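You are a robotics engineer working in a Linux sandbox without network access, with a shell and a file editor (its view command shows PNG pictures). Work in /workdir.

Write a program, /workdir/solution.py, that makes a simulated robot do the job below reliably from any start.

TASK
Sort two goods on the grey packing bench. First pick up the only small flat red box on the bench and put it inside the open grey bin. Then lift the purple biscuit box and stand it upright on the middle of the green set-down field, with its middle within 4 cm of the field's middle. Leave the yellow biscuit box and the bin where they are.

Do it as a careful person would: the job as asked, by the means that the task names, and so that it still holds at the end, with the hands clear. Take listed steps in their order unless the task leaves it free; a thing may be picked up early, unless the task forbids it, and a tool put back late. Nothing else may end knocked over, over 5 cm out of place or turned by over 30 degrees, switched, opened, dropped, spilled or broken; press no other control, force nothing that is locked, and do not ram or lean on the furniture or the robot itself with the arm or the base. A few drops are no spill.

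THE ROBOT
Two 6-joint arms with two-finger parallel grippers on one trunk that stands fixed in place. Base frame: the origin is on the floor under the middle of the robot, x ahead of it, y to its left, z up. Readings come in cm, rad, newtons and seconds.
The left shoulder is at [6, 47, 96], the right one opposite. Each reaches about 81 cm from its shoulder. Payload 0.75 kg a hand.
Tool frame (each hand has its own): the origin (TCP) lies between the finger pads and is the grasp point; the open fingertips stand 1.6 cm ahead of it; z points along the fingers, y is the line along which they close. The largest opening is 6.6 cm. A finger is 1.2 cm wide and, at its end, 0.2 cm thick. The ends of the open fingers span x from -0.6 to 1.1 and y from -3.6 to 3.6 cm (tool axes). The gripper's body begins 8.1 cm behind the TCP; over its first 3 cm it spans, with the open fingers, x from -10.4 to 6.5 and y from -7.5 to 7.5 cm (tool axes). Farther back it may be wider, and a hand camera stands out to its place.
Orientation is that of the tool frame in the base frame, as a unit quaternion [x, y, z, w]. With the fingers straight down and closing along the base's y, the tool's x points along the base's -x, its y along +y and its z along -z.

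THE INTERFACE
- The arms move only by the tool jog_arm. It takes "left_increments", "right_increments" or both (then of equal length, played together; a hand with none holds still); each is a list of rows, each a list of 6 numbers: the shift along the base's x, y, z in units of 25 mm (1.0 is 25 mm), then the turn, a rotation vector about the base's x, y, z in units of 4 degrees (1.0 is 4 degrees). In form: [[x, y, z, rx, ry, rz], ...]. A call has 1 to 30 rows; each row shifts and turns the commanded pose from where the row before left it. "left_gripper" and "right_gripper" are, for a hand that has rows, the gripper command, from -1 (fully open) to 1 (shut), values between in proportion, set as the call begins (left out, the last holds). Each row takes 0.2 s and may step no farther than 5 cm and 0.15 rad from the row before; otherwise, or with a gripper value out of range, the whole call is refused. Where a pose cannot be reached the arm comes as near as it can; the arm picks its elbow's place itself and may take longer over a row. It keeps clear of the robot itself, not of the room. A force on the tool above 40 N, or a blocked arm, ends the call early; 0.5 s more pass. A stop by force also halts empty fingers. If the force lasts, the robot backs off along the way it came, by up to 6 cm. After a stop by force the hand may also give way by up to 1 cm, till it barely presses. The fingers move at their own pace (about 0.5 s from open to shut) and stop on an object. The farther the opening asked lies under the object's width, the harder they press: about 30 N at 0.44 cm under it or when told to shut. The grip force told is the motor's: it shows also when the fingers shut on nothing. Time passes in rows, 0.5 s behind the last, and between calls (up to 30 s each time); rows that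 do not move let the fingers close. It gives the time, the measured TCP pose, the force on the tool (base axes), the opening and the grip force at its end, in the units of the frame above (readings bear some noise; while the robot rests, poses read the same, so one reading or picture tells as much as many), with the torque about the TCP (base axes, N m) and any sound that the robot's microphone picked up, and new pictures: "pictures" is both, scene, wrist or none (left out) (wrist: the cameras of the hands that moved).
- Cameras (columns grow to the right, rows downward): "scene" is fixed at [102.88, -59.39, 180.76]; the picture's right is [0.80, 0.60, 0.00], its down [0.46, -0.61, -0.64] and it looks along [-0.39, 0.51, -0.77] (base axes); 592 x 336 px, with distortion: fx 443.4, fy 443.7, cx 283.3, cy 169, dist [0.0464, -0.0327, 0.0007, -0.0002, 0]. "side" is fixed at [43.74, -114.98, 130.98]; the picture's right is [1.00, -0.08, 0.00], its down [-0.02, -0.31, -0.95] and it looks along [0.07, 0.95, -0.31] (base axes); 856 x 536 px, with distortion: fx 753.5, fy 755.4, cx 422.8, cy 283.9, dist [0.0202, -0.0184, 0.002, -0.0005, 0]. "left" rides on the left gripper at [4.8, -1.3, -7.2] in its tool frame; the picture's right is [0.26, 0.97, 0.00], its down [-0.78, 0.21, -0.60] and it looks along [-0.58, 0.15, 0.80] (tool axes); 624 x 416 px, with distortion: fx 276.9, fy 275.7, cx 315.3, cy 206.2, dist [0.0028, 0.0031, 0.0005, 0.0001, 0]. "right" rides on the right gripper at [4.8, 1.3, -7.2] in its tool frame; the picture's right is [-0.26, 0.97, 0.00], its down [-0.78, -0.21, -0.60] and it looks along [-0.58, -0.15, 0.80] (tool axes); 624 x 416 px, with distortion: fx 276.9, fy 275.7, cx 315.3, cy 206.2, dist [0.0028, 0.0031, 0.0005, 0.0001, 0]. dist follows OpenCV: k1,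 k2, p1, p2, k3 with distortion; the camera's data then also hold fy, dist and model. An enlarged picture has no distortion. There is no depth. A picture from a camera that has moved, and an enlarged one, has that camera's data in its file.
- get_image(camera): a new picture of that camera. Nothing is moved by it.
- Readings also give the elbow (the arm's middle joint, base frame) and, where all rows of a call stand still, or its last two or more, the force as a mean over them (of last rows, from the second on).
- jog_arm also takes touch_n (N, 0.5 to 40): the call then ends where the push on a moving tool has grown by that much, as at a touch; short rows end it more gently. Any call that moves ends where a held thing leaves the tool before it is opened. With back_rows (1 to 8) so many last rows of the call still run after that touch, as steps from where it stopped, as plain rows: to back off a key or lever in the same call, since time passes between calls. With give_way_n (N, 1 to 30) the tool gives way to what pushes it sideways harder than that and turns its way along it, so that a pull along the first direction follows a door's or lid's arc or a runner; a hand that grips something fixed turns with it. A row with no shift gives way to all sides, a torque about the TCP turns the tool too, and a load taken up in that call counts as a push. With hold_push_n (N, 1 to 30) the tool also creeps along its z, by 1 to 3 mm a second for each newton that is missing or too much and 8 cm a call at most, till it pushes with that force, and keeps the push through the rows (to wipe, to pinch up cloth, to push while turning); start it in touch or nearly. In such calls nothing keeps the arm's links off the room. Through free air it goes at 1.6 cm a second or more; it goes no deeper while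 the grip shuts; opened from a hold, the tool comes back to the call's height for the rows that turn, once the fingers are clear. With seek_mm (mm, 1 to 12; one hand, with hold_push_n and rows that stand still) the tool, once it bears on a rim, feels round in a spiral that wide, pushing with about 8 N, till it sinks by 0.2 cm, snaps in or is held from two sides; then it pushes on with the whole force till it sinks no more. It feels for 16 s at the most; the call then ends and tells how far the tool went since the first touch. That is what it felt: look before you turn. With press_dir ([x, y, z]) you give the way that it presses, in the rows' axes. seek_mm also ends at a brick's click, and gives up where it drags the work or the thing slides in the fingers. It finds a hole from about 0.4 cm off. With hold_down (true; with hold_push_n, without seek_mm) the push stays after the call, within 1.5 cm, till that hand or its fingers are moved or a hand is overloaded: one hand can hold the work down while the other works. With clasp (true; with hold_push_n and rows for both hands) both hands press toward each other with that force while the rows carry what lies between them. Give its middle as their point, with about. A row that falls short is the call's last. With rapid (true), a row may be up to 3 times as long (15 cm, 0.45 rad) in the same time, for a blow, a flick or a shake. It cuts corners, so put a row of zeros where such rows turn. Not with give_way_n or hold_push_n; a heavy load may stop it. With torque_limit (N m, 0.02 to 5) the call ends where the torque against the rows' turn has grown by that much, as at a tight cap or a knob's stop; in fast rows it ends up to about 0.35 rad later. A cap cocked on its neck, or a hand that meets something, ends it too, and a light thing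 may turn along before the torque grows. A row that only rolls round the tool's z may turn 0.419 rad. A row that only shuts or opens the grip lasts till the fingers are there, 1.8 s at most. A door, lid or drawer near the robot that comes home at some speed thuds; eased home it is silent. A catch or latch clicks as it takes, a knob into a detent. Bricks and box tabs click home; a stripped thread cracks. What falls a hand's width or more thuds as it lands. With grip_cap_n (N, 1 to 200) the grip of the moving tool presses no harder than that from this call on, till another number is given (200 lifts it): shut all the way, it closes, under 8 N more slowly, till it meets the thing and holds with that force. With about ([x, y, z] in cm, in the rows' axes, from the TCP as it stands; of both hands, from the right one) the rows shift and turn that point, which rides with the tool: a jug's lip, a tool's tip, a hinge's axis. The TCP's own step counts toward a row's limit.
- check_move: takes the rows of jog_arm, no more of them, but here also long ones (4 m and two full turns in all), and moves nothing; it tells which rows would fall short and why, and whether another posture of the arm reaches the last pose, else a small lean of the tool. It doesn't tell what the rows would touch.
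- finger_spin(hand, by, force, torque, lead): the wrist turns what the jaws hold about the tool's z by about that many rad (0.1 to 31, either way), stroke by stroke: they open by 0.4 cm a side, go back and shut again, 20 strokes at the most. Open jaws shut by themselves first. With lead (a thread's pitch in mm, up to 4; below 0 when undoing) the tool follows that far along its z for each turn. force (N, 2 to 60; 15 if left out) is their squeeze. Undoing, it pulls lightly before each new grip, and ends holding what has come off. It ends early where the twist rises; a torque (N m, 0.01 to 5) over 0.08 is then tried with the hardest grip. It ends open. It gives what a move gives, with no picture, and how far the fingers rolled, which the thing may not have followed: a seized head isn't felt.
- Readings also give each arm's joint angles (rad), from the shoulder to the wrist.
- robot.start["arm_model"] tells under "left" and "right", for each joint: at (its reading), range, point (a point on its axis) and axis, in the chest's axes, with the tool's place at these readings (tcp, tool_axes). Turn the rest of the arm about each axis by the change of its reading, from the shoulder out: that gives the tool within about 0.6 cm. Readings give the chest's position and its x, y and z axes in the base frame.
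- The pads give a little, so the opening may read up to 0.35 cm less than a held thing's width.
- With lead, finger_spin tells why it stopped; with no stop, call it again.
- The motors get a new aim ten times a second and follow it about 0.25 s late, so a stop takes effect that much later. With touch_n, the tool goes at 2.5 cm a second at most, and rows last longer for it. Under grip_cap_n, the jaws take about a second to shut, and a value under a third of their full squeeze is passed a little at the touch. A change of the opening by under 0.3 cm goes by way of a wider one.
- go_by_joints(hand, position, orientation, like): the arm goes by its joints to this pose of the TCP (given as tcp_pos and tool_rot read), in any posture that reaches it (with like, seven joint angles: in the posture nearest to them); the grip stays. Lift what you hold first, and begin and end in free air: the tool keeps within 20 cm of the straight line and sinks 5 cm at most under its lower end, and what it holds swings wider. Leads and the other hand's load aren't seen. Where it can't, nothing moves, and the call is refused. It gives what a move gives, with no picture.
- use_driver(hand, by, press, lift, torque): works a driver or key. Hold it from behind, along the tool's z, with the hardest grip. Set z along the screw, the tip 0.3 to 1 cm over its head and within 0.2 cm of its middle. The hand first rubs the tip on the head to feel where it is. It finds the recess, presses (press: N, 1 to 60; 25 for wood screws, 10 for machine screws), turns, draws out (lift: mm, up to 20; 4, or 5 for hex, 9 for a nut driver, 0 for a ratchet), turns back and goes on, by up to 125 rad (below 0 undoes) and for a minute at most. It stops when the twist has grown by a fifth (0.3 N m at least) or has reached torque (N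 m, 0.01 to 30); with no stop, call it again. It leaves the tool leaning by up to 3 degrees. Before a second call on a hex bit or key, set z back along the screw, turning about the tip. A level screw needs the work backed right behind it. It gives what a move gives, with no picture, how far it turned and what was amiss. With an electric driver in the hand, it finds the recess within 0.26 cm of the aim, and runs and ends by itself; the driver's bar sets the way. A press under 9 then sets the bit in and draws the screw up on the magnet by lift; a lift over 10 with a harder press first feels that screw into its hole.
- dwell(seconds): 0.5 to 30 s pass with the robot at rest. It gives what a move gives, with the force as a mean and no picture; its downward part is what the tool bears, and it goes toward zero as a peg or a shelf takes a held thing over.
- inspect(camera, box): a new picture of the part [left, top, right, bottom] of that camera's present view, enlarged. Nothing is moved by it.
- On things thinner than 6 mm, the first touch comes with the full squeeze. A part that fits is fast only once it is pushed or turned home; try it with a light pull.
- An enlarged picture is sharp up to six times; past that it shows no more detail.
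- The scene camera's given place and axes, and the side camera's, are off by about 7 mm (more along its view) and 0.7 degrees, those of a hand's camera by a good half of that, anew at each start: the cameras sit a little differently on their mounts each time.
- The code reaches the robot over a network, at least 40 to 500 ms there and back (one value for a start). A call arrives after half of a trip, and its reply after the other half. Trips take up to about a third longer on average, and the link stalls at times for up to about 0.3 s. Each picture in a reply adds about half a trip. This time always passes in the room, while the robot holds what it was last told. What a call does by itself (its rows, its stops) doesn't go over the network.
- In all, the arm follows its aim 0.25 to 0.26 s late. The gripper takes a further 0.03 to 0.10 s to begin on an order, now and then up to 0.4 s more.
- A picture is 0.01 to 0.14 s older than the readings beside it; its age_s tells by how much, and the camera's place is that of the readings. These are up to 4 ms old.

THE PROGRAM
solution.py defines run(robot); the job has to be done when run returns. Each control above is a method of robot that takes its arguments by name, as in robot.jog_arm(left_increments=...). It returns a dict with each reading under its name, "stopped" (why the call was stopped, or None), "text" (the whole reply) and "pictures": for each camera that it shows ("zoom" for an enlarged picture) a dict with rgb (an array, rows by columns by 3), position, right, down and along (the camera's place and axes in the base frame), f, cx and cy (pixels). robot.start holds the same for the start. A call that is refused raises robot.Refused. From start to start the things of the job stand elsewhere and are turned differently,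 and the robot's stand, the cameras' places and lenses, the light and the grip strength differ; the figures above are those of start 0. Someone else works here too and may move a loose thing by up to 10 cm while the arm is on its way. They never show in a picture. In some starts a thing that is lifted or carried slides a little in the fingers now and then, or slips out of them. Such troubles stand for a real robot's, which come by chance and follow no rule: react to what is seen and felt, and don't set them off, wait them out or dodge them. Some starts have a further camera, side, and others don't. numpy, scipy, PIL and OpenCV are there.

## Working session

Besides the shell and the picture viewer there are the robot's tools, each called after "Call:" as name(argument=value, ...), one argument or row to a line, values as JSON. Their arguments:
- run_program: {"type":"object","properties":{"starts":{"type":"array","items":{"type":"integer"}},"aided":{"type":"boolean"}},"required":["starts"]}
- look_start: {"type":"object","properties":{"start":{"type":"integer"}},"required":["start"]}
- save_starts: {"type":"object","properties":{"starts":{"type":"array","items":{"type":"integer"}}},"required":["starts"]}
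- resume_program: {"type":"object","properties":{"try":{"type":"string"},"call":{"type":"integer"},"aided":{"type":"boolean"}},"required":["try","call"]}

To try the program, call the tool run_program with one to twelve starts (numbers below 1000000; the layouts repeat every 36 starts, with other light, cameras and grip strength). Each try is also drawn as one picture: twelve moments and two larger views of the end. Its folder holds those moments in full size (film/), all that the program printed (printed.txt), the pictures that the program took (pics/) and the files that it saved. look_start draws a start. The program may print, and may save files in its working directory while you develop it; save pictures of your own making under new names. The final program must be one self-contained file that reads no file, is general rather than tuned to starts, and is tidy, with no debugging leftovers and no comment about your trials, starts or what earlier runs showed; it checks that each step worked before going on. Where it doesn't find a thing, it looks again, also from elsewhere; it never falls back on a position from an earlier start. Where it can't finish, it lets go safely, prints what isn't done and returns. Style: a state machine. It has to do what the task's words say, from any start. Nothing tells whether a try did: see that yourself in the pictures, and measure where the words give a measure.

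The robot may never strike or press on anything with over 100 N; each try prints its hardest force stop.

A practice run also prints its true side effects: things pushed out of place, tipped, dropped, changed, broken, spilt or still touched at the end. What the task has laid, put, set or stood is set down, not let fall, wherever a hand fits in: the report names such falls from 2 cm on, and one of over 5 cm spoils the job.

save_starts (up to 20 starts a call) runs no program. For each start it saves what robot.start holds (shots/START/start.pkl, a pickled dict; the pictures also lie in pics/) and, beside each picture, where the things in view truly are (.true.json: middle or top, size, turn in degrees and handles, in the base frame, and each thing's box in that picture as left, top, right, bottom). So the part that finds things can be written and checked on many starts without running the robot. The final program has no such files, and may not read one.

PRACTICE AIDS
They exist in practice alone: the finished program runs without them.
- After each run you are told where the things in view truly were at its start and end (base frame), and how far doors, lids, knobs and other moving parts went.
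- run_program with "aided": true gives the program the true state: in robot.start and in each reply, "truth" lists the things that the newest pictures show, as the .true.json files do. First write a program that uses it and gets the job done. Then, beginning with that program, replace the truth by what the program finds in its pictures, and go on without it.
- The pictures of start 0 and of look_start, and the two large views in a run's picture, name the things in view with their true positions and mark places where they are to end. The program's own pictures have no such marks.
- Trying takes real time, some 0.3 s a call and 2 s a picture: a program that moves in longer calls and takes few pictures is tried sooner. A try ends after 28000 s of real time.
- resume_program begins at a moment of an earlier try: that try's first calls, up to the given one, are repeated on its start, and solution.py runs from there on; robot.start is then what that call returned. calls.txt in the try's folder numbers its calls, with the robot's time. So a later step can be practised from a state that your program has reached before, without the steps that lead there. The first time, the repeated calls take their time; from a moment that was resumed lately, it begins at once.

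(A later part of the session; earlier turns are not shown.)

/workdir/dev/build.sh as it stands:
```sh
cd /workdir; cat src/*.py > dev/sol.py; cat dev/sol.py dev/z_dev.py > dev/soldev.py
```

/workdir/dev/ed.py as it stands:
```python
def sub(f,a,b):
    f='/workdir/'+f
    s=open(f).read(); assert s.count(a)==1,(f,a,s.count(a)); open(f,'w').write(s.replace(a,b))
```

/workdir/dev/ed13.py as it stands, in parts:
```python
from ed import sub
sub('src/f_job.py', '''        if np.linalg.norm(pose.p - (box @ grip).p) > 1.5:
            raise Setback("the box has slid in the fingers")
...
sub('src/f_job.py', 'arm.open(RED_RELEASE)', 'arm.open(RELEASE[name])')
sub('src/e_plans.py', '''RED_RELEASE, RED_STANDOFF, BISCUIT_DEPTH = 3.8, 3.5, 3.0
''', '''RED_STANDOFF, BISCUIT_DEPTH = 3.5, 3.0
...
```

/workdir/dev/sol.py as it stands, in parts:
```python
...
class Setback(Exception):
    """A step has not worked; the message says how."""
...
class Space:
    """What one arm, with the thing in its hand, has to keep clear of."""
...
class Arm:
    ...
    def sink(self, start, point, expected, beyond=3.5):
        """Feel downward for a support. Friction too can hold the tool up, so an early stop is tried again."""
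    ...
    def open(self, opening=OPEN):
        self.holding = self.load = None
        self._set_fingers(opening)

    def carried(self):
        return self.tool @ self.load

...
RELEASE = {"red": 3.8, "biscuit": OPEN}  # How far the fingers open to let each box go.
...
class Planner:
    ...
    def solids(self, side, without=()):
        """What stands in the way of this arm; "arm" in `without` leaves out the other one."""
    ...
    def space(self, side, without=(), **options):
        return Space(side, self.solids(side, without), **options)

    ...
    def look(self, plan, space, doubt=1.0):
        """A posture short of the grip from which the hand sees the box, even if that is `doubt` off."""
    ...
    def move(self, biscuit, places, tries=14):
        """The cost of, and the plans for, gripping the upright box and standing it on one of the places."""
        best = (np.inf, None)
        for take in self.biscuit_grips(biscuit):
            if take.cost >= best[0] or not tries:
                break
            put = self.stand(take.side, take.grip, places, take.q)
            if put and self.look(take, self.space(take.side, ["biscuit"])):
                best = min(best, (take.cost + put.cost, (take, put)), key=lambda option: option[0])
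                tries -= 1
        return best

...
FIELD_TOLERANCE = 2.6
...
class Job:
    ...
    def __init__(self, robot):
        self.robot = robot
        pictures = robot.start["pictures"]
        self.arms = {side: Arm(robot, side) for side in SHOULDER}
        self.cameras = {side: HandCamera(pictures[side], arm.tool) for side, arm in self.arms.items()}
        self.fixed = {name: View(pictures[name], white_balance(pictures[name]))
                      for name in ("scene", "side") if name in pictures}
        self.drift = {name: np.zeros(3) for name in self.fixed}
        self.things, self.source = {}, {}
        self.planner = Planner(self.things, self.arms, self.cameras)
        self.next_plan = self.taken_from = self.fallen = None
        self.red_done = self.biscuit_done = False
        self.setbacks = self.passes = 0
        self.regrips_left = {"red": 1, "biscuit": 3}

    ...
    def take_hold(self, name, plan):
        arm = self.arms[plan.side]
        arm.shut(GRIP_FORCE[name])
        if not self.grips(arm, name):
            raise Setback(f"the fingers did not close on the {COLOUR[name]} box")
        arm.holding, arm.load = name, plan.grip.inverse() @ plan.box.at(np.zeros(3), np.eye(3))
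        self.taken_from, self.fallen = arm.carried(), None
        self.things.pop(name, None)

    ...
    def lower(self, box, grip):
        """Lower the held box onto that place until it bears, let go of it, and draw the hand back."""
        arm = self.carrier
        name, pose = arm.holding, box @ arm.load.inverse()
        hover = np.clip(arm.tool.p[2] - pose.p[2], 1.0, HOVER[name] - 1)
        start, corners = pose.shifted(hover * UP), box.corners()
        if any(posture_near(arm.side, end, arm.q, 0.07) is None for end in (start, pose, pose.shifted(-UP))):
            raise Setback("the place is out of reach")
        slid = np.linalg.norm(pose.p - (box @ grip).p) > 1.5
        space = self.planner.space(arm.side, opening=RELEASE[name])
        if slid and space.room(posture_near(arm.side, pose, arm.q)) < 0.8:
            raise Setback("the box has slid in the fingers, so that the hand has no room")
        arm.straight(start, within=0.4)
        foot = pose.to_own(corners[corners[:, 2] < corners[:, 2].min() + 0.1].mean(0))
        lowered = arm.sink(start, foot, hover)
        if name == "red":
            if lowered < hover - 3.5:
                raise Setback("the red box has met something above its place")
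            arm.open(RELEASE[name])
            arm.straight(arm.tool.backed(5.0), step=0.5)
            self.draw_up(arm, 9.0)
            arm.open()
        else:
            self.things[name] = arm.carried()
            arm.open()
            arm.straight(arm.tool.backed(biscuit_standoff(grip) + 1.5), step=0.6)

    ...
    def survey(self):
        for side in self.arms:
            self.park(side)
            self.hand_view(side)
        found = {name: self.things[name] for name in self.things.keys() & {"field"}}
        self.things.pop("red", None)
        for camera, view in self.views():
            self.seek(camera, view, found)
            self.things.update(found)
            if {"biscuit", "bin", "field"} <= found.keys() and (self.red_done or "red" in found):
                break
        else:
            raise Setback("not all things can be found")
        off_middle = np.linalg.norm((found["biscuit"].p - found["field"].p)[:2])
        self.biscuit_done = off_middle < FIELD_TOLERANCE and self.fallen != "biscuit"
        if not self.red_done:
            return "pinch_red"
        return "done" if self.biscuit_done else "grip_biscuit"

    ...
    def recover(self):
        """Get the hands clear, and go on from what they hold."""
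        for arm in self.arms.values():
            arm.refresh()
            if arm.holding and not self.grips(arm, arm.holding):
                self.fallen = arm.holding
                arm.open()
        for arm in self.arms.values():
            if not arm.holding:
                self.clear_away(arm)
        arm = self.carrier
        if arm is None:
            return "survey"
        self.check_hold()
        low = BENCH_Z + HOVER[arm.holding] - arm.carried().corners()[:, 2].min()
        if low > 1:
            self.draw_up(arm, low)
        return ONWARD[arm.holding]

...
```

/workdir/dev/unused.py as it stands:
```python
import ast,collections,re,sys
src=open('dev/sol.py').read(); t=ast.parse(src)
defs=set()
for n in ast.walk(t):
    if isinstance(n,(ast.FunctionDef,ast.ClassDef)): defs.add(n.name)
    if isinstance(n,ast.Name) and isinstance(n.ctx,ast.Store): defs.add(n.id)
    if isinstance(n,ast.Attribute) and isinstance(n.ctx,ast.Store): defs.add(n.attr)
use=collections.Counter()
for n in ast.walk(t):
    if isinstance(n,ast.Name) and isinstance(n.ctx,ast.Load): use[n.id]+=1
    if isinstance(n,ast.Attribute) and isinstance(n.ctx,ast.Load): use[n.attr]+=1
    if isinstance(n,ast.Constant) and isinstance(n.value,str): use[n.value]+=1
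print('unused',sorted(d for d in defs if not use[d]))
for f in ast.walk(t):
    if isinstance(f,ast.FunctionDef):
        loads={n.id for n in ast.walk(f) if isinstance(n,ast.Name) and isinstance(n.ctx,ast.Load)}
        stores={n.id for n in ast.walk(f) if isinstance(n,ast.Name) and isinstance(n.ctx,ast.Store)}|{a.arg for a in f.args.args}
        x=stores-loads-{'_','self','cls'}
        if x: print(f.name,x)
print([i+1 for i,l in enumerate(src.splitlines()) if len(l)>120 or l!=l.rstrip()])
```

Call:
run_program(
  starts=[3601,3604,3607,3610,3613,3616,3619,3622,3625,3628,3631,3634],
)

```text
start 3601: the program ran to its end; ended at 233 s after 159 calls; force stops 0; side effects: none; picture: runs/032_start3601/film.png
truly, at the start (base frame, cm): small red box middle [47.1, -20.8, 88.5], turned -131.0 degrees; grey order bin middle [47.9, 9.3, 81.2], turned 175.0 degrees; biscuit box middle [47.1, -20.8, 82.0], turned 139.0 degrees; green set-down field top [59.5, -18.0, 76.5], turned -90.0 degrees
truly, at the end (base frame, cm): small red box middle [47.4, 8.2, 78.0], turned -96.0 degrees; grey order bin middle [47.9, 9.3, 81.2], turned 175.0 degrees; biscuit box middle [60.1, -18.1, 82.0], turned 179.0 degrees; green set-down field top [59.5, -18.0, 76.5], turned -90.0 degrees
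truly, parts that move: start button slides from 0 (shut) to 5 (open) mm: -0 at the start, -0 to -0 on the way, -0 at the end; stop button slides from 0 (shut) to 5 (open) mm: -0 at the start, -0 to -0 on the way, -0 at the end; jog button slides from 0 (shut) to 5 (open) mm: -0 at the start, -0 to -0 on the way, -0 at the end; reset button slides from 0 (shut) to 5 (open) mm: -0 at the start, -0 to -0 on the way, -0 at the end; shipping box lid turns from 0 (shut) to 112 (open) degrees: -0 at the start, -0 to -0 on the way, -0 at the end; main switch turns from 0 (shut) to 90 (open) degrees: 90 at the start, 90 to 90 on the way, 90 at the end; lane selector turns from -60 (shut) to 60 (open) degrees: -60 at the start, -60 to -60 on the way, -60 at the end
The purple box has slid in the fingers and is put back.
The red box is in the bin and the purple box stands on the field.

start 3604: the program ran to its end; ended at 281 s after 165 calls; force stops 0; side effects: none; picture: runs/032_start3604/film.png
truly, at the start (base frame, cm): small red box middle [33.8, -18.0, 88.5], turned -41.0 degrees; grey order bin middle [42.3, 13.2, 81.2], turned 162.0 degrees; biscuit box middle [33.8, -18.0, 82.0], turned -131.0 degrees; green set-down field top [59.5, -23.0, 76.5], turned -90.0 degrees
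truly, at the end (base frame, cm): small red box middle [42.4, 13.0, 78.0], turned -109.0 degrees; grey order bin middle [42.3, 13.2, 81.2], turned 162.0 degrees; biscuit box middle [59.6, -23.8, 82.0], turned -176.0 degrees; green set-down field top [59.5, -23.0, 76.5], turned -90.0 degrees; biscuit box middle [57.0, 48.9, 82.0], turned -84.0 degrees
truly, parts that move: shipping box lid turns from 0 (shut) to 112 (open) degrees: -0 at the start, -0 to -0 on the way, -0 at the end; start button slides from 0 (shut) to 5 (open) mm: -0 at the start, -0 to -0 on the way, -0 at the end; stop button slides from 0 (shut) to 5 (open) mm: -0 at the start, -0 to -0 on the way, -0 at the end; main switch turns from 0 (shut) to 90 (open) degrees: 90 at the start, 90 to 90 on the way, 90 at the end; jog button slides from 0 (shut) to 5 (open) mm: -0 at the start, -0 to -0 on the way, -0 at the end; lane selector turns from -60 (shut) to 60 (open) degrees: -60 at the start, -60 to -60 on the way, -60 at the end; reset button slides from 0 (shut) to 5 (open) mm: -0 at the start, -0 to -0 on the way, -0 at the end
The purple box has slid in the fingers and is put back.
The red box is in the bin and the purple box stands on the field.

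start 3607: the program ran to its end; ended at 380 s after 245 calls; force stops 0; side effects: none; picture: runs/032_start3607/film.png
truly, at the start (base frame, cm): small red box middle [41.6, -2.9, 88.5], turned 41.0 degrees; grey order bin middle [53.7, 37.9, 81.2], turned -18.0 degrees; biscuit box middle [41.6, -2.9, 82.0], turned -49.0 degrees; green set-down field top [59.5, -13.0, 76.5], turned -90.0 degrees
truly, at the end (base frame, cm): small red box middle [53.5, 37.6, 78.0], turned -109.0 degrees; grey order bin middle [53.7, 37.9, 81.2], turned -18.0 degrees; biscuit box middle [59.4, -12.6, 82.0], turned -121.0 degrees; green set-down field top [59.5, -13.0, 76.5], turned -90.0 degrees
truly, parts that move: jog button slides from 0 (shut) to 5 (open) mm: -0 at the start, -0 to -0 on the way, -0 at the end; reset button slides from 0 (shut) to 5 (open) mm: -0 at the start, -0 to -0 on the way, -0 at the end; stop button slides from 0 (shut) to 5 (open) mm: -0 at the start, -0 to -0 on the way, -0 at the end; emergency stop knob slides from 0 (shut) to 13 (open) mm: 0 at the start, 0 to 0 on the way, 0 at the end; start button slides from 0 (shut) to 5 (open) mm: -0 at the start, -0 to -0 on the way, -0 at the end; front clamp lever turns from -25 (shut) to 25 (open) degrees: -25 at the start, -25 to -25 on the way, -25 at the end; lane selector turns from -60 (shut) to 60 (open) degrees: -60 at the start, -60 to -60 on the way, -60 at the end; main switch turns from 0 (shut) to 90 (open) degrees: 90 at the start, 90 to 90 on the way, 90 at the end
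The purple box has slid in the fingers and is put back.
stand_biscuit: the right arm was stopped: stopped in row 14 (right hand): the held thing left the tool; the commanded pose is now the measured one
The purple box has slid in the fingers and is put back.
The red box is in the bin and the purple box stands on the field.

start 3610: the program ran to its end; ended at 336 s after 175 calls; force stops 0; side effects: none; picture: runs/032_start3610/film.png
truly, at the start (base frame, cm): small red box middle [38.0, -22.4, 88.5], turned -47.0 degrees; grey order bin middle [61.7, 2.4, 81.2], turned 17.0 degrees; biscuit box middle [38.0, -22.4, 82.0], turned -137.0 degrees; green set-down field top [64.5, -23.0, 76.5], turned -90.0 degrees
truly, at the end (base frame, cm): small red box middle [60.2, 4.7, 78.0], turned -80.0 degrees; grey order bin middle [61.7, 2.4, 81.2], turned 17.0 degrees; biscuit box middle [64.2, -23.4, 82.0], turned -133.0 degrees; green set-down field top [64.5, -23.0, 76.5], turned -90.0 degrees
truly, parts that move: start button slides from 0 (shut) to 5 (open) mm: -0 at the start, -0 to -0 on the way, -0 at the end; stop button slides from 0 (shut) to 5 (open) mm: -0 at the start, -0 to -0 on the way, -0 at the end; shipping box lid turns from 0 (shut) to 112 (open) degrees: -0 at the start, -0 to -0 on the way, -0 at the end; jog button slides from 0 (shut) to 5 (open) mm: -0 at the start, -0 to -0 on the way, -0 at the end; main switch turns from 0 (shut) to 90 (open) degrees: 90 at the start, 90 to 90 on the way, 90 at the end; reset button slides from 0 (shut) to 5 (open) mm: -0 at the start, -0 to -0 on the way, -0 at the end; lane selector turns from -60 (shut) to 60 (open) degrees: -60 at the start, -60 to -60 on the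 way, -60 at the end
grip_biscuit: the purple box is no longer where the right hand saw it
The purple box has slid in the fingers and is put back.
The red box is in the bin and the purple box stands on the field.

start 3613: the program ran to its end; ended at 412 s after 248 calls; force stops 0; side effects: none; picture: runs/032_start3613/film.png
truly, at the start (base frame, cm): small red box middle [29.3, 5.2, 88.5], turned 70.0 degrees; grey order bin middle [40.0, 29.8, 81.2], turned 42.0 degrees; biscuit box middle [29.3, 5.2, 82.0], turned -20.0 degrees; green set-down field top [54.5, -23.0, 76.5], turned -90.0 degrees; biscuit box middle [52.0, 60.1, 82.0], turned -84.0 degrees
truly, at the end (base frame, cm): small red box middle [40.4, 29.7, 78.0], turned -42.0 degrees; grey order bin middle [40.0, 29.8, 81.2], turned 42.0 degrees; biscuit box middle [54.2, -23.4, 82.0], turned -92.0 degrees; green set-down field top [54.5, -23.0, 76.5], turned -90.0 degrees; biscuit box middle [52.0, 60.1, 82.0], turned -84.0 degrees
truly, parts that move: shipping box lid turns from 0 (shut) to 112 (open) degrees: -0 at the start, -0 to -0 on the way, -0 at the end; start button slides from 0 (shut) to 5 (open) mm: -0 at the start, -0 to -0 on the way, -0 at the end; stop button slides from 0 (shut) to 5 (open) mm: -0 at the start, -0 to -0 on the way, -0 at the end; main switch turns from 0 (shut) to 90 (open) degrees: 90 at the start, 90 to 90 on the way, 90 at the end; jog button slides from 0 (shut) to 5 (open) mm: -0 at the start, -0 to -0 on the way, -0 at the end; lane selector turns from -60 (shut) to 60 (open) degrees: -60 at the start, -60 to -60 on the way, -60 at the end; reset button slides from 0 (shut) to 5 (open) mm: -0 at the start, -0 to -0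 on the way, -0 at the end
The purple box has slid in the fingers and is put back.
The purple box has slid in the fingers and is put back.
The red box is in the bin and the purple box stands on the field.

start 3616: the program ran to its end; ended at 207 s after 134 calls; force stops 0; side effects: none; picture: runs/032_start3616/film.png
truly, at the start (base frame, cm): small red box middle [27.7, -13.3, 88.5], turned 30.0 degrees; grey order bin middle [44.8, 26.2, 81.2], turned -135.0 degrees; biscuit box middle [27.7, -13.3, 82.0], turned -60.0 degrees; green set-down field top [54.5, -18.0, 76.5], turned -90.0 degrees
truly, at the end (base frame, cm): small red box middle [45.8, 24.9, 78.0], turned 140.0 degrees; grey order bin middle [44.8, 26.2, 81.2], turned -135.0 degrees; biscuit box middle [54.7, -18.2, 82.0], turned 5.0 degrees; green set-down field top [54.5, -18.0, 76.5], turned -90.0 degrees; biscuit box middle [52.0, 58.4, 82.0], turned -84.0 degrees
truly, parts that move: start button slides from 0 (shut) to 5 (open) mm: -0 at the start, -0 to -0 on the way, -0 at the end; shipping box lid turns from 0 (shut) to 112 (open) degrees: -0 at the start, -0 to -0 on the way, -0 at the end
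grip_biscuit: the purple box is no longer where the right hand saw it
The red box is in the bin and the purple box stands on the field.

start 3619: the program ran to its end; ended at 250 s after 178 calls; force stops 0; side effects: none; picture: runs/032_start3619/film.png
truly, at the start (base frame, cm): small red box middle [31.1, -30.8, 88.5], turned 119.0 degrees; grey order bin middle [45.2, 10.6, 81.2], turned 17.0 degrees; biscuit box middle [31.1, -30.8, 82.0], turned 29.0 degrees; green set-down field top [59.5, -18.0, 76.5], turned -90.0 degrees; biscuit box middle [57.0, 39.7, 82.0], turned -84.0 degrees; check scale tare button middle [56.4, 76.5, 78.4], slid to -0.0 (shut 0.0, open 0.2)
truly, at the end (base frame, cm): small red box middle [46.6, 7.6, 78.0], turned 112.0 degrees; grey order bin middle [45.2, 10.6, 81.2], turned 17.0 degrees; biscuit box middle [59.9, -18.2, 82.0], turned 178.0 degrees; green set-down field top [59.5, -18.0, 76.5], turned -90.0 degrees
truly, parts that move: check scale tare button slides from 0 (shut) to 2 (open) mm: -0 at the start, -0 to -0 on the way, -0 at the end; jog button slides from 0 (shut) to 5 (open) mm: -0 at the start, -0 to -0 on the way, -0 at the end; stop button slides from 0 (shut) to 5 (open) mm: -0 at the start, -0 to -0 on the way, -0 at the end; reset button slides from 0 (shut) to 5 (open) mm: -0 at the start, -0 to -0 on the way, -0 at the end; start button slides from 0 (shut) to 5 (open) mm: -0 at the start, -0 to -0 on the way, -0 at the end; shipping box lid turns from 0 (shut) to 112 (open) degrees: -0 at the start, -0 to -0 on the way, -0 at the end; main switch turns from 0 (shut) to 90 (open) degrees: 90 at the start, 90 to 90 on the way, 90 at the end; lane selector turns from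 -60 (shut) to 60 (open) degrees: -60 at the start, -60 to -60 on the way, -60 at the end
grip_biscuit: the purple box is no longer where the right hand saw it
The purple box has slid in the fingers and is put back.
The red box is in the bin and the purple box stands on the field.

start 3622: the program ran to its end; ended at 361 s after 208 calls; force stops 0; side effects: none; picture: runs/032_start3622/film.png
truly, at the start (base frame, cm): small red box middle [48.4, -13.8, 88.5], turned 42.0 degrees; grey order bin middle [57.3, 21.0, 81.2], turned 144.0 degrees; biscuit box middle [48.4, -13.8, 82.0], turned -48.0 degrees; green set-down field top [64.5, -13.0, 76.5], turned -90.0 degrees
truly, at the end (base frame, cm): small red box middle [54.0, 16.9, 78.0], turned -128.0 degrees; grey order bin middle [57.3, 21.0, 81.2], turned 144.0 degrees; biscuit box middle [66.0, -10.8, 82.0], turned -119.0 degrees; green set-down field top [64.5, -13.0, 76.5], turned -90.0 degrees; biscuit box middle [56.1, 54.0, 82.0], turned -84.0 degrees
truly, parts that move: front clamp lever turns from -25 (shut) to 25 (open) degrees: -25 at the start, -25 to -25 on the way, -25 at the end; reset button slides from 0 (shut) to 5 (open) mm: -0 at the start, -0 to -0 on the way, -0 at the end; jog button slides from 0 (shut) to 5 (open) mm: -0 at the start, -0 to -0 on the way, -0 at the end; stop button slides from 0 (shut) to 5 (open) mm: -0 at the start, -0 to -0 on the way, -0 at the end; start button slides from 0 (shut) to 5 (open) mm: -0 at the start, -0 to -0 on the way, -0 at the end; main switch turns from 0 (shut) to 90 (open) degrees: 90 at the start, 90 to 90 on the way, 90 at the end; shipping box lid turns from 0 (shut) to 112 (open) degrees: -0 at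 the start, -0 to -0 on the way, -0 at the end; emergency stop knob slides from 0 (shut) to 13 (open) mm: 0 at the start, 0 to 0 on the way, 0 at the end
grip_biscuit: there is no room to look at the box
grip_biscuit: there is no room to look at the box
grip_biscuit: the purple box is no longer where the right hand saw it
The red box is in the bin and the purple box stands on the field.

start 3625: the program ran to its end; ended at 187 s after 123 calls; force stops 0; side effects: none; picture: runs/032_start3625/film.png
truly, at the start (base frame, cm): small red box middle [54.8, -5.0, 88.5], turned 90.0 degrees; grey order bin middle [56.4, 15.9, 81.2], turned -105.0 degrees; biscuit box middle [54.8, -5.0, 82.0], turned 0.0 degrees; green set-down field top [64.5, -18.0, 76.5], turned -90.0 degrees
truly, at the end (base frame, cm): small red box middle [56.8, 15.8, 78.0], turned 164.0 degrees; grey order bin middle [56.4, 15.9, 81.2], turned -105.0 degrees; biscuit box middle [64.2, -18.8, 82.0], turned -4.0 degrees; green set-down field top [64.5, -18.0, 76.5], turned -90.0 degrees
truly, parts that move: start button slides from 0 (shut) to 5 (open) mm: -0 at the start, -0 to -0 on the way, -0 at the end; shipping box lid turns from 0 (shut) to 112 (open) degrees: -0 at the start, -0 to -0 on the way, -0 at the end; stop button slides from 0 (shut) to 5 (open) mm: -0 at the start, -0 to -0 on the way, -0 at the end; main switch turns from 0 (shut) to 90 (open) degrees: 90 at the start, 90 to 90 on the way, 90 at the end; jog button slides from 0 (shut) to 5 (open) mm: -0 at the start, -0 to -0 on the way, -0 at the end; reset button slides from 0 (shut) to 5 (open) mm: -0 at the start, -0 to -0 on the way, -0 at the end
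The red box is in the bin and the purple box stands on the field.

start 3628: the program ran to its end; ended at 179 s after 120 calls; force stops 0; side effects: none; picture: runs/032_start3628/film.png
truly, at the start (base frame, cm): small red box middle [35.9, -24.6, 88.5], turned 161.0 degrees; grey order bin middle [63.4, 15.2, 81.2], turned -139.0 degrees; biscuit box middle [35.9, -24.6, 82.0], turned 71.0 degrees; green set-down field top [59.5, -18.0, 76.5], turned -90.0 degrees
truly, at the end (base frame, cm): small red box middle [61.1, 17.3, 78.0], turned 135.0 degrees; grey order bin middle [63.4, 15.2, 81.2], turned -139.0 degrees; biscuit box middle [59.3, -17.3, 82.0], turned 179.0 degrees; green set-down field top [59.5, -18.0, 76.5], turned -90.0 degrees; biscuit box middle [57.0, 43.2, 82.0], turned -84.0 degrees
truly, parts that move: start button slides from 0 (shut) to 5 (open) mm: -0 at the start, -0 to -0 on the way, -0 at the end; stop button slides from 0 (shut) to 5 (open) mm: -0 at the start, -0 to -0 on the way, -0 at the end; jog button slides from 0 (shut) to 5 (open) mm: -0 at the start, -0 to -0 on the way, -0 at the end; main switch turns from 0 (shut) to 90 (open) degrees: 90 at the start, 90 to 90 on the way, 90 at the end; reset button slides from 0 (shut) to 5 (open) mm: -0 at the start, -0 to -0 on the way, -0 at the end; shipping box lid turns from 0 (shut) to 112 (open) degrees: -0 at the start, -0 to -0 on the way, -0 at the end; lane selector turns from -60 (shut) to 60 (open) degrees: -60 at the start, -60 to -60 on the way, -60 at the end; emergency stop knob slides from 0 (shut) to 13 (open) mm: 0 at the start, 0 to 0 on the way, 0 at the end
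The red box is in the bin and the purple box stands on the field.

start 3631: the program ran to its end; ended at 298 s after 170 calls; force stops 0; side effects: none; picture: runs/032_start3631/film.png
truly, at the start (base frame, cm): small red box middle [53.1, 0.1, 88.5], turned 68.0 degrees; grey order bin middle [41.6, 28.2, 81.2], turned -48.0 degrees; biscuit box middle [53.1, 0.1, 82.0], turned -22.0 degrees; green set-down field top [59.5, -18.0, 76.5], turned -90.0 degrees
truly, at the end (base frame, cm): small red box middle [42.3, 28.4, 78.0], turned -139.0 degrees; grey order bin middle [41.6, 28.2, 81.2], turned -48.0 degrees; biscuit box middle [59.5, -18.3, 82.0], turned -2.0 degrees; green set-down field top [59.5, -18.0, 76.5], turned -90.0 degrees; biscuit box middle [57.0, 62.2, 82.0], turned -84.0 degrees
truly, parts that move: shipping box lid turns from 0 (shut) to 112 (open) degrees: -0 at the start, -0 to -0 on the way, -0 at the end; start button slides from 0 (shut) to 5 (open) mm: -0 at the start, -0 to -0 on the way, -0 at the end; stop button slides from 0 (shut) to 5 (open) mm: -0 at the start, -0 to -0 on the way, -0 at the end; main switch turns from 0 (shut) to 90 (open) degrees: 90 at the start, 90 to 90 on the way, 90 at the end; jog button slides from 0 (shut) to 5 (open) mm: -0 at the start, -0 to -0 on the way, -0 at the end; lane selector turns from -60 (shut) to 60 (open) degrees: -60 at the start, -60 to -60 on the way, -60 at the end; reset button slides from 0 (shut) to 5 (open) mm: -0 at the start, -0 to -0 on the way, -0 at the end
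The red box is in the bin and the purple box stands on the field.

start 3634: the program ran to its end; ended at 179 s after 112 calls; force stops 0; side effects: none; picture: runs/032_start3634/film.png
truly, at the start (base frame, cm): small red box middle [33.3, -31.0, 88.5], turned -88.0 degrees; grey order bin middle [48.0, 9.4, 81.2], turned -24.0 degrees; biscuit box middle [33.3, -31.0, 82.0], turned -178.0 degrees; green set-down field top [54.5, -18.0, 76.5], turned -90.0 degrees
truly, at the end (base frame, cm): small red box middle [47.9, 6.4, 78.0], turned -117.0 degrees; grey order bin middle [48.0, 9.4, 81.2], turned -24.0 degrees; biscuit box middle [54.6, -18.2, 82.0], turned 178.0 degrees; green set-down field top [54.5, -18.0, 76.5], turned -90.0 degrees; biscuit box middle [52.0, 39.1, 82.0], turned -84.0 degrees
truly, parts that move: stop button slides from 0 (shut) to 5 (open) mm: -0 at the start, -0 to -0 on the way, -0 at the end; jog button slides from 0 (shut) to 5 (open) mm: -0 at the start, -0 to -0 on the way, -0 at the end; start button slides from 0 (shut) to 5 (open) mm: -0 at the start, -0 to -0 on the way, -0 at the end; reset button slides from 0 (shut) to 5 (open) mm: -0 at the start, -0 to -0 on the way, -0 at the end; emergency stop knob slides from 0 (shut) to 13 (open) mm: 0 at the start, 0 to 0 on the way, 0 at the end; front clamp lever turns from -25 (shut) to 25 (open) degrees: -25 at the start, -25 to -25 on the way, -25 at the end; main switch turns from 0 (shut) to 90 (open) degrees: 90 at the start, 90 to 90 on the way, 90 at the end; shipping box lid turns from 0 (shut) to 112 (open) degrees: -0 at the start, -0 to -0 on the way, -0 at the end
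grip_biscuit: the right hand does not see the purple box where it should be
The red box is in the bin and the purple box stands on the field.
```

View /workdir/runs/032_start3622/film.png

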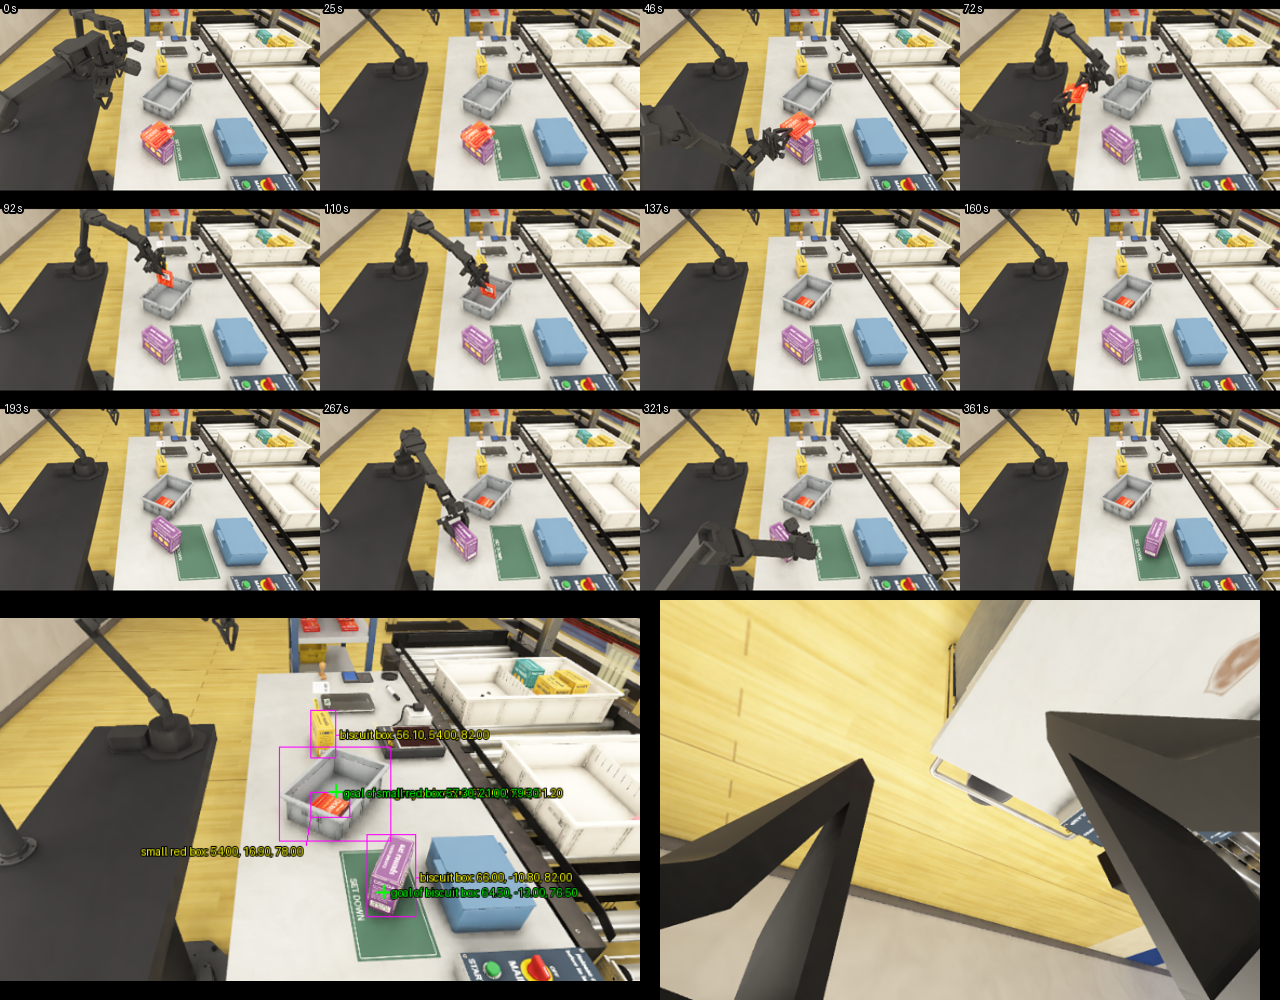

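```bash
cd /workdir; ls runs/032_start3622; cut -c1-150 runs/032_start3622/calls.txt | awk 'NR>=70' | head -20; cat dev/z_dev.py | head -80
```

```text
calls.txt
film
film.png
pics
printed.txt
solution.py
70 120.4 s jog_arm
71 123.8 s jog_arm
72 126.5 s jog_arm
73 128.7 s jog_arm
74 130.5 s go_by_joints
75 132.2 s go_by_joints
76 133.9 s go_by_joints
77 135.6 s go_by_joints
78 135.9 s get_image
79 136.4 s get_image
80 136.8 s get_image
81 137.2 s inspect
82 147.1 s dwell
83 148.3 s dwell
84 148.6 s get_image
85 149.1 s get_image
86 149.5 s get_image
87 149.9 s inspect
88 157.3 s dwell
89 158.5 s dwell


# ---- development wrapper (not part of the final program)
import pickle as _pk, traceback as _tb, time as _tm
_LOG=[]; _NOW=[0.0]; _PIC=[0]; _FITS=[]
np.set_printoptions(precision=2,suppress=True,linewidth=200)
class _Rec:
    def __init__(s,robot): s._r=robot; s.start=robot.start; s.Refused=robot.Refused; s.n=0
    def __getattr__(s,k):
        def call(**kw):
            try: r=getattr(s._r,k)(**kw)
            except s.Refused as e:
                _LOG.append((k,kw,str(e))); raise
            _LOG.append((k,kw,r)); _NOW[0]=r.get('time',_NOW[0])
            if r.get('stopped') or 'out of reach' in r['text']: print('   !!',k,r.get('stopped'),r['text'][:300].replace('\n',' '))
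            return r
        return call
def _wrap(cls,name,after,before=None):
    f=getattr(cls,name)
    def g(self,*a,**k):
        if before: before(self,*a,**k)
        r=f(self,*a,**k)
        if after: after(self,r,*a,**k)
        return r
    setattr(cls,name,g)
def _fol(s,r,path):
    rep=_LOG[-1][2]; g=tool_pose(s.side,path[-1])
    print('   #%d %.0f %s n%d at'%(len(_LOG),_NOW[0],s.side[0],len(path)),s.tool.p,'err',s.tool.p-g.p,'dq',np.rint((s.q-path[-1])*1000).astype(int),'way',''.join('-+'[w] for w in s.way),'F',rep[s.side+'_ft_force'],'o',s.opening)
_wrap(Arm,'follow',_fol)
_wrap(Arm,'_set_fingers',lambda s,r,o,**k:print('   #%d fingers'%len(_LOG),s.side,o,s.opening,_LOG[-1][2][s.side+'_grip_force']))
_wrap(Arm,'swing',lambda s,r,g:print('   swing',s.side,np.rint((s.q-g)*1000).astype(int)))
_wrap(Arm,'feel',lambda s,r,*a,**k:print('  feel',r))
_wrap(Fit,'__init__',lambda s,r,*a,**k:_FITS.append(s))
def _bx(b): return '%s yaw %.0f tilt %.1f'%(b.p,np.degrees(b.yaw),np.degrees(np.arccos(min(1,abs(b.R[2,2])))))
def _refit(s,f,side,names,boxes):
    print('  refit #%d'%len(_LOG),side,names,_bx(f.box),'d',f.box.p-boxes[0].p,'match',np.array(f.match),f.hits,'mount',s.cameras[side].mount.p-s.cameras[side].given.p)
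_wrap(Job,'first_fit',_refit); _wrap(Job,'close_fit',_refit)
def _plan(n):
    def after(s,r,*a,**k):
        if sys._getframe(2).f_code.co_name in ('route_red','pinch_red','grip_biscuit','stand_biscuit') and r:
            for p in ([r] if isinstance(r,Plan) else r):
                t=p.box@p.grip; print('  plan',n,p.side,'cost %.1f'%p.cost,'at',t.p,'z',t.R[:,2],'grip',p.grip.p,p.grip.R[:,2],'box',_bx(p.box))
    _wrap(Planner,n,after)
import sys
for _n in ('pinch','lay','hand_over','move_biscuit','stand'): _plan(_n)
_wrap(Job,'compare_load',lambda s,r,*a:print('  compare_load #%d'%len(_LOG),s.source[a[0]],[(round(f.match[0],2),f.hits[0]) for f in _FITS[-5:]]))
_wrap(Job,'compare_cameras',lambda s,r,*a:print('  compare_cameras #%d'%len(_LOG),np.array(_FITS[-1].match),_FITS[-1].hits))
_wrap(Job,'reframe',lambda s,r,c,d:print('  reframe',c,d,'now',s.drift[c]))
_B=[None]
def _held(s,r):
    f=next((f for f in _FITS[-8:] if f.box is s.carrier.load),_FITS[-1]); print('  hold #%d'%len(_LOG),s.carrier.holding,'' if f.box is s.carrier.load else 'UNSOUND','d',f.box.p-_B[0].p,np.degrees(turn_between(_B[0].R,f.box.R)),np.array(f.match),f.hits,'o',s.carrier.opening,'down',-s.carrier.tool.R[2])
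_wrap(Job,'check_hold',_held,lambda s:_B.__setitem__(0,s.carrier.load))
for _n in ('find_bin','find_field'):
    def _mk(f,n):
        def g(*a,**k):
            r=f(*a,**k); print('  %s #%d'%(n,len(_LOG)),_bx(r[0]),'q %.2f'%r[1]); return r
        return g
    FINDERS[_n[5:]]=(_mk(globals()[_n],_n),FINDERS[_n[5:]][1])
_wrap(Job,'seek_goods',lambda s,r,n,v:print('  goods #%d'%len(_LOG),n,{k:_bx(b) for k,b in r.items()}))
_STATES=[]
for _n in [n for n in ('survey','pinch_red','route_red','pass_red','lay_red','grip_biscuit','stand_biscuit','check_lift','recover','give_up') if hasattr(Job,n)]:
    _wrap(Job,_n,None,(lambda n:lambda s,*a:(print('STATE',n,'#%d t=%.0f'%(len(_LOG),_NOW[0])),_STATES.append(n)))(_n))
def run(robot):
    import io,contextlib
    rec=_Rec(robot); buf=io.StringIO()
    with contextlib.redirect_stdout(buf):
        try: Job(rec).run()
        except Exception: _tb.print_exc(file=buf)
    open('trace.txt','w').write(buf.getvalue())
    _pk.dump((dict(robot.start),_LOG),open('log.pkl','wb'))
    print('\n'.join([l for l in buf.getvalue().splitlines() if not l.startswith((' ','STATE'))][-8:]))
    print(' '.join(n[:2]+n.partition('_')[2][:1] for n in _STATES[:40]),'t=%.0f'%_NOW[0])
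```

```bash
cd /workdir; cp dev/soldev.py solution.py
```

```text
(no output)
```

Call:
run_program(
  starts=[3622],
)

```text
start 3622: the program ran to its end; ended at 263 s after 152 calls; force stops 0; side effects: none; picture: runs/033_start3622/film.png
truly, at the start (base frame, cm): small red box middle [48.4, -13.8, 88.5], turned 42.0 degrees; grey order bin middle [57.3, 21.0, 81.2], turned 144.0 degrees; biscuit box middle [48.4, -13.8, 82.0], turned -48.0 degrees; green set-down field top [64.5, -13.0, 76.5], turned -90.0 degrees
truly, at the end (base frame, cm): small red box middle [53.9, 17.2, 78.0], turned -129.0 degrees; grey order bin middle [57.3, 21.0, 81.2], turned 144.0 degrees; biscuit box middle [64.6, -13.3, 82.0], turned 47.0 degrees; green set-down field top [64.5, -13.0, 76.5], turned -90.0 degrees; biscuit box middle [56.1, 54.0, 82.0], turned -84.0 degrees
truly, parts that move: front clamp lever turns from -25 (shut) to 25 (open) degrees: -25 at the start, -25 to -25 on the way, -25 at the end; reset button slides from 0 (shut) to 5 (open) mm: -0 at the start, -0 to -0 on the way, -0 at the end; jog button slides from 0 (shut) to 5 (open) mm: -0 at the start, -0 to -0 on the way, -0 at the end; stop button slides from 0 (shut) to 5 (open) mm: -0 at the start, -0 to -0 on the way, -0 at the end; start button slides from 0 (shut) to 5 (open) mm: -0 at the start, -0 to -0 on the way, -0 at the end; main switch turns from 0 (shut) to 90 (open) degrees: 90 at the start, 90 to 90 on the way, 90 at the end; shipping box lid turns from 0 (shut) to 112 (open) degrees: -0 at the start, -0 to -0 on the way, -0 at the end; emergency stop knob slides from 0 (shut) to 13 (open) mm: 0 at the start, 0 to 0 on the way, 0 at the end
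grip_biscuit: there is no room to look at the box
grip_biscuit: there is no room to look at the box
grip_biscuit: there is no room to look at the box
The red box is in the bin and the purple box stands on the field.
su pir chl ror par ror lar su grb re su grb re su grb re su grb chl stb su t=262
```

```bash
cd /workdir; cp dev/sol_final.py solution.py; d=$(ls -d runs/033_*); awk '/STATE grip_biscuit/{f=1} f' $d/trace.txt | grep -v " n1 at" | cut -c1-200 | head -110
```

```text
STATE grip_biscuit #82 t=143
  plan move_biscuit right cost 2.4 at [ 48.53 -11.28  84.5 ] z [ 0.34 -0.37 -0.87] grip [2.  0.  2.5] [-0.5   0.   -0.87] box [ 49.87 -12.77  82.  ] yaw 132 tilt 0.0
  plan move_biscuit right cost 2.4 at [ 62.69 -13.11  84.5 ] z [ 0.43  0.25 -0.87] grip [2.  0.  2.5] [-0.5   0.   -0.87] box [ 64.42 -12.11  82.  ] yaw -150 tilt 0.0
grip_biscuit: there is no room to look at the box
STATE recover #82 t=143
STATE survey #84 t=156
  goods #88 scene {'biscuit': '[ 49.88 -12.76  82.  ] yaw 132 tilt 0.0'}
  find_bin #88 [58.45 21.18 81.25] yaw 53 tilt 0.0 q 0.92
STATE grip_biscuit #88 t=156
  plan move_biscuit right cost 2.4 at [ 48.54 -11.28  84.5 ] z [ 0.34 -0.37 -0.87] grip [2.  0.  2.5] [-0.5   0.   -0.87] box [ 49.88 -12.76  82.  ] yaw 132 tilt 0.0
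  plan move_biscuit right cost 2.4 at [ 62.69 -13.11  84.5 ] z [ 0.43  0.25 -0.87] grip [2.  0.  2.5] [-0.5   0.   -0.87] box [ 64.42 -12.11  82.  ] yaw -150 tilt 0.0
grip_biscuit: there is no room to look at the box
STATE recover #88 t=156
STATE survey #90 t=166
  goods #94 scene {'biscuit': '[ 49.88 -12.77  82.  ] yaw 132 tilt 0.0'}
  find_bin #94 [58.45 21.18 81.25] yaw 53 tilt 0.0 q 0.92
STATE grip_biscuit #94 t=166
  plan move_biscuit right cost 2.6 at [ 48.54 -11.29  84.5 ] z [ 0.34 -0.37 -0.87] grip [2.  0.  2.5] [-0.5   0.   -0.87] box [ 49.88 -12.77  82.  ] yaw 132 tilt 0.0
  plan move_biscuit right cost 2.6 at [ 62.89 -13.83  84.5 ] z [ 0.48  0.13 -0.87] grip [2.  0.  2.5] [-0.5   0.   -0.87] box [ 64.82 -13.31  82.  ] yaw -165 tilt 0.0
grip_biscuit: there is no room to look at the box
STATE recover #94 t=166
STATE survey #96 t=177
  goods #100 scene {'biscuit': '[ 49.87 -12.77  82.  ] yaw 132 tilt 0.0'}
  find_bin #100 [58.45 21.18 81.25] yaw 53 tilt 0.0 q 0.92
STATE grip_biscuit #100 t=177
  plan move_biscuit right cost 3.3 at [ 49.87 -12.77  84.5 ] z [ 0.45 -0.5  -0.74] grip [0.  0.  2.5] [-0.67  0.   -0.74] box [ 49.87 -12.77  82.  ] yaw 132 tilt 0.0
  plan move_biscuit right cost 1.9 at [ 64.42 -12.11  84.5 ] z [ 0.65  0.17 -0.74] grip [0.  0.  2.5] [-0.67  0.   -0.74] box [ 64.42 -12.11  82.  ] yaw -165 tilt 0.0
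   #101 192 r n28 at [ 49.53 -12.17  95.55] err [-0.01  0.23  0.05] dq [ 2 -3  2  2 -9  1] way ++---- F [-15.8, -22.0, -3.2] o 6.6
  refit #102 right ['biscuit'] [ 49.16 -13.7   82.11] yaw 130 tilt 1.5 d [-0.72 -0.94  0.11] match [0.99] [80] mount [-0.4   0.22  0.11]
  reframe scene [-0.44 -0.57  0.06] now [1.18 2.12 0.  ]
  compare_cameras #103 [0.99] [103]
   #104 195 r n8 at [45.71 -9.86 89.72] err [-0.09  0.04 -0.29] dq [ 0 -1  8  8 -9  1] way ++++-+ F [3.6, 4.6, 5.4] o 6.6
  refit #108 right ['biscuit'] [ 48.88 -13.84  82.23] yaw 130 tilt 1.8 d [-0.27 -0.14  0.12] match [0.98] [55] mount [-0.4   0.22  0.11]
  refit #111 right ['biscuit'] [ 48.86 -13.88  82.24] yaw 130 tilt 1.9 d [-0.02 -0.04  0.02] match [1.] [55] mount [-0.4   0.22  0.11]
  feel None
   #122 fingers right 0.0 5.84 19.0
   #123 216 r n8 at [ 48.83 -13.81  90.75] err [-0.04  0.07 -0.37] dq [ 2  8  0 -2 -2 -2] way ---++- F [0.2, -0.4, -10.5] o 5.84
STATE check_lift #123 t=216
  hold #124 biscuit UNSOUND d [-0.15  0.01  0.17] [0.06 0.33 0.07] [1.] [11] o 5.84 down [-0.69  0.02  0.72]
STATE stand_biscuit #124 t=216
  plan stand right cost 1.9 at [ 65.18 -12.68  84.5 ] z [ 0.47  0.47 -0.74] grip [-0.   0.   2.5] [-0.67  0.   -0.74] box [ 65.18 -12.68  82.  ] yaw -135 tilt 0.0
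   #125 220 r n9 at [ 48.   -14.94 108.85] err [ 0.01 -0.04 -0.21] dq [-4  1  0 12  0 -4] way ---++- F [8.1, 9.9, -3.3] o 5.84
   #127 230 r n40 at [ 65.34 -12.67  91.  ] err [0.16 0.01 0.  ] dq [-1  4 -7 -1 -2  2] way -+-+-+ F [-24.9, -11.1, -1.8] o 5.84
  hold #128 biscuit UNSOUND d [-0.14  0.01  0.15] [ 0.01 -0.3   0.08] [1.] [10] o 5.84 down [-0.67 -0.    0.74]
  reframe scene [-0.8  -0.51  0.  ] now [0.38 1.61 0.  ]
  compare_load #129 scene [(0.93, 39), (0.9, 38), (1.0, 41), (0.93, 39), (0.95, 40)]
   #130 233 r n4 at [ 64.3  -13.4   89.43] err [-0.08 -0.22 -0.57] dq [-3  6  2  0  6  0] way --++-- F [26.8, 13.0, -5.0] o 5.84
  feel 5.744573675093994
   #145 fingers right 6.6 6.61 0.0
   #146 254 r n17 at [ 60.34 -17.17  91.01] err [0.   0.15 0.31] dq [ 2 -3 -3 -3  1  1] way --+++- F [18.0, 8.4, -5.1] o 6.61
STATE survey #146 t=254
   #149 262 r n32 at [ 22.04 -63.69 113.57] err [-0.02 -0.15 -0.14] dq [-1  5  1 -5 -1  2] way --+-+- F [8.2, -8.0, 6.3] o 6.61
  goods #152 scene {'biscuit': '[ 64.53 -13.28  82.  ] yaw 47 tilt 0.0'}
  find_bin #152 [57.17 20.14 81.25] yaw 53 tilt 0.0 q 0.92
The red box is in the bin and the purple box stands on the field.
```

```bash
cd /workdir; cat runs/0{17,18,19,2?,3?}_*/printed.txt 2>/dev/null | grep -E "^(grip_biscuit|pass_red|pinch_red|lay_red|route_red|stand_biscuit|check_lift|survey|recover|give_up|The purple|The red box has)" | cut -c1-80 | sed -E 's/(left|right)/X/g; s/row [0-9]+/row N/' | sort | uniq -c | sort -rn; ls -d runs/0{17,18,19,2?,3?}_* | wc -l
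cat > dev/ed14.py <<'E'
from ed import sub
sub('src/e_plans.py','''            if put and self.look(take, self.space(take.side, ["biscuit"])):
''','''            if put and self.look(take, Space(take.side, self.solids(take.side, ["biscuit"]) + [biscuit])):
''')
sub('src/f_job.py','''        self.next_plan = self.taken_from = self.fallen = None
        self.red_done = self.biscuit_done = False
''','''        self.next_plan = self.taken_from = self.last_set_down = None
        self.red_done = self.biscuit_done = False
''')
sub('src/f_job.py','''        self.taken_from, self.fallen = arm.carried(), None
''','''        self.taken_from, self.last_set_down = arm.carried(), None
''')
sub('src/f_job.py','''        lowered = arm.sink(start, foot, hover)
        if name == "red":
            if lowered < hover - 3.5:
                raise Setback("the red box has met something above its place")
            arm.open(RELEASE[name])
''','''        lowered = arm.sink(start, foot, hover)
        if name == "red" and lowered < hover - 3.5:
            raise Setback("the red box has met something above its place")
        self.last_set_down = name
        if name == "red":
            arm.open(RELEASE[name])
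''')
sub('src/f_job.py','''off_middle < FIELD_TOLERANCE and self.fallen != "biscuit"''','''off_middle < FIELD_TOLERANCE and self.last_set_down == "biscuit"''')
sub('src/f_job.py','''                self.fallen = arm.holding
                arm.open()
''','''                arm.open()
''')
E
cd dev; cat ed.py; python ed14.py; cd ..; sh dev/build.sh; grep -n "fallen\|last_set_down" dev/sol.py; python dev/unused.py; cat dev/p4.py | head -60
```

```text
     32 grip_biscuit: the purple box is no longer where the X hand saw it
     20 The purple box has slid in the fingers and is put back.
     12 stand_biscuit: forced
     10 route_red: forced
     10 grip_biscuit: the X arm was stopped: stopped in row N (X hand): the held
      8 lay_red: the box does not come to rest where it should
      7 stand_biscuit: the X arm has no free way
      6 survey: not all things can be found
      6 grip_biscuit: there is no room to look at the box
      6 The red box has slid in the fingers and is put back.
      5 stand_biscuit: the box does not come to rest where it should
      5 stand_biscuit: the X arm was stopped: stopped in row N (X hand): the hel
      5 pass_red: the red box is no longer where the X hand saw it
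      4 stand_biscuit: the X arm was stopped: stopped in row N (X hand): the he
      4 recover: the X arm was stopped: it fell short
      4 give_up: there is no free place on the bench
      3 give_up: the X arm was stopped: it fell short
      2 lay_red: the X arm was stopped: stopped in row N (X hand): the held thing 
      2 grip_biscuit: the X hand does not see the purple box where it should be
      1 stand_biscuit: the purple box is no longer in the hand
      1 recover: the X arm cannot reach
      1 pinch_red: there is no room to look at the box
      1 lay_red: the place is out of reach
      1 lay_red: the box has slid in the fingers
      1 lay_red: the bin has been moved
      1 grip_biscuit: the fingers did not close on the purple box
      1 grip_biscuit: the X arm was stopped: stopped in row N (X hand): the held t
      1 check_lift: the X arm was stopped: stopped in row N (X hand): the held thi
144
def sub(f,a,b):
    f='/workdir/'+f
    s=open(f).read(); assert s.count(a)==1,(f,a,s.count(a)); open(f,'w').write(s.replace(a,b))
1256:        self.next_plan = self.taken_from = self.last_set_down = None
1482:        self.taken_from, self.last_set_down = arm.carried(), None
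1515:        self.last_set_down = name
1581:        self.biscuit_done = off_middle < FIELD_TOLERANCE and self.last_set_down == "biscuit"
unused ['_', '__matmul__']
_learn_mount {'evidence'}
[]
from p1 import *
def carry_stats(P,take,put):
    load=take.grip.inverse()@take.box.at(np.zeros(3),np.eye(3))
    a=posture_near(take.side,(take.box@take.grip).shifted(HOVER["biscuit"]*UP),take.q); b=posture_near(put.side,(put.box@put.grip).shifted(HOVER["biscuit"]*UP),put.q)
    keep=P.things.pop('biscuit'); sp=P.space(take.side,opening=5.85,load=load); P.things['biscuit']=keep
    t=time.time(); way=sp.route(a,b); t=time.time()-t
    qs=[q for leg in way for q in leg]
    bs=[tool_pose(take.side,q)@load for q in qs]; tub=P.things['bin']
    hi=max(x.corners()[:,2].min() for x in bs)-BENCH_Z; tilt=max(np.degrees(np.arccos(min(1,x.R[2,2]))) for x in bs)
    over=sum((np.abs(tub.to_own(x.edge_points())[:,:2])<BIN_SIZE[:2]/2).all(1).any() for x in bs)
    return 'vias %d rows %d high %.0f tilt %.0f overbin %d room %.1f t %.0f'%(len(way)-1,len(qs),hi,tilt,over,min(sp.room(q) for q in qs),t)
if __name__=='__main__':
  for i in [int(a) for a in sys.argv[1:]] or range(36):
    P=setup(i); del P.things['red']; out='%2d B%s bin%s %4.0f F%s '%(i,P.things['biscuit'].p[:2].round(),P.things['bin'].p[:2].round(),np.degrees(P.things['bin'].yaw),P.things['field'].p[:2].round())
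    for k in range(3):
        take,put=P.move_biscuit()
        out+='\n      '*(k>0)+take.side[0]+' '+carry_stats(P,take,put)
        if np.linalg.norm((put.box.p-P.things['field'].p)[:2])<3: break
        P.things['biscuit']=put.box
    print(out,flush=True)
```

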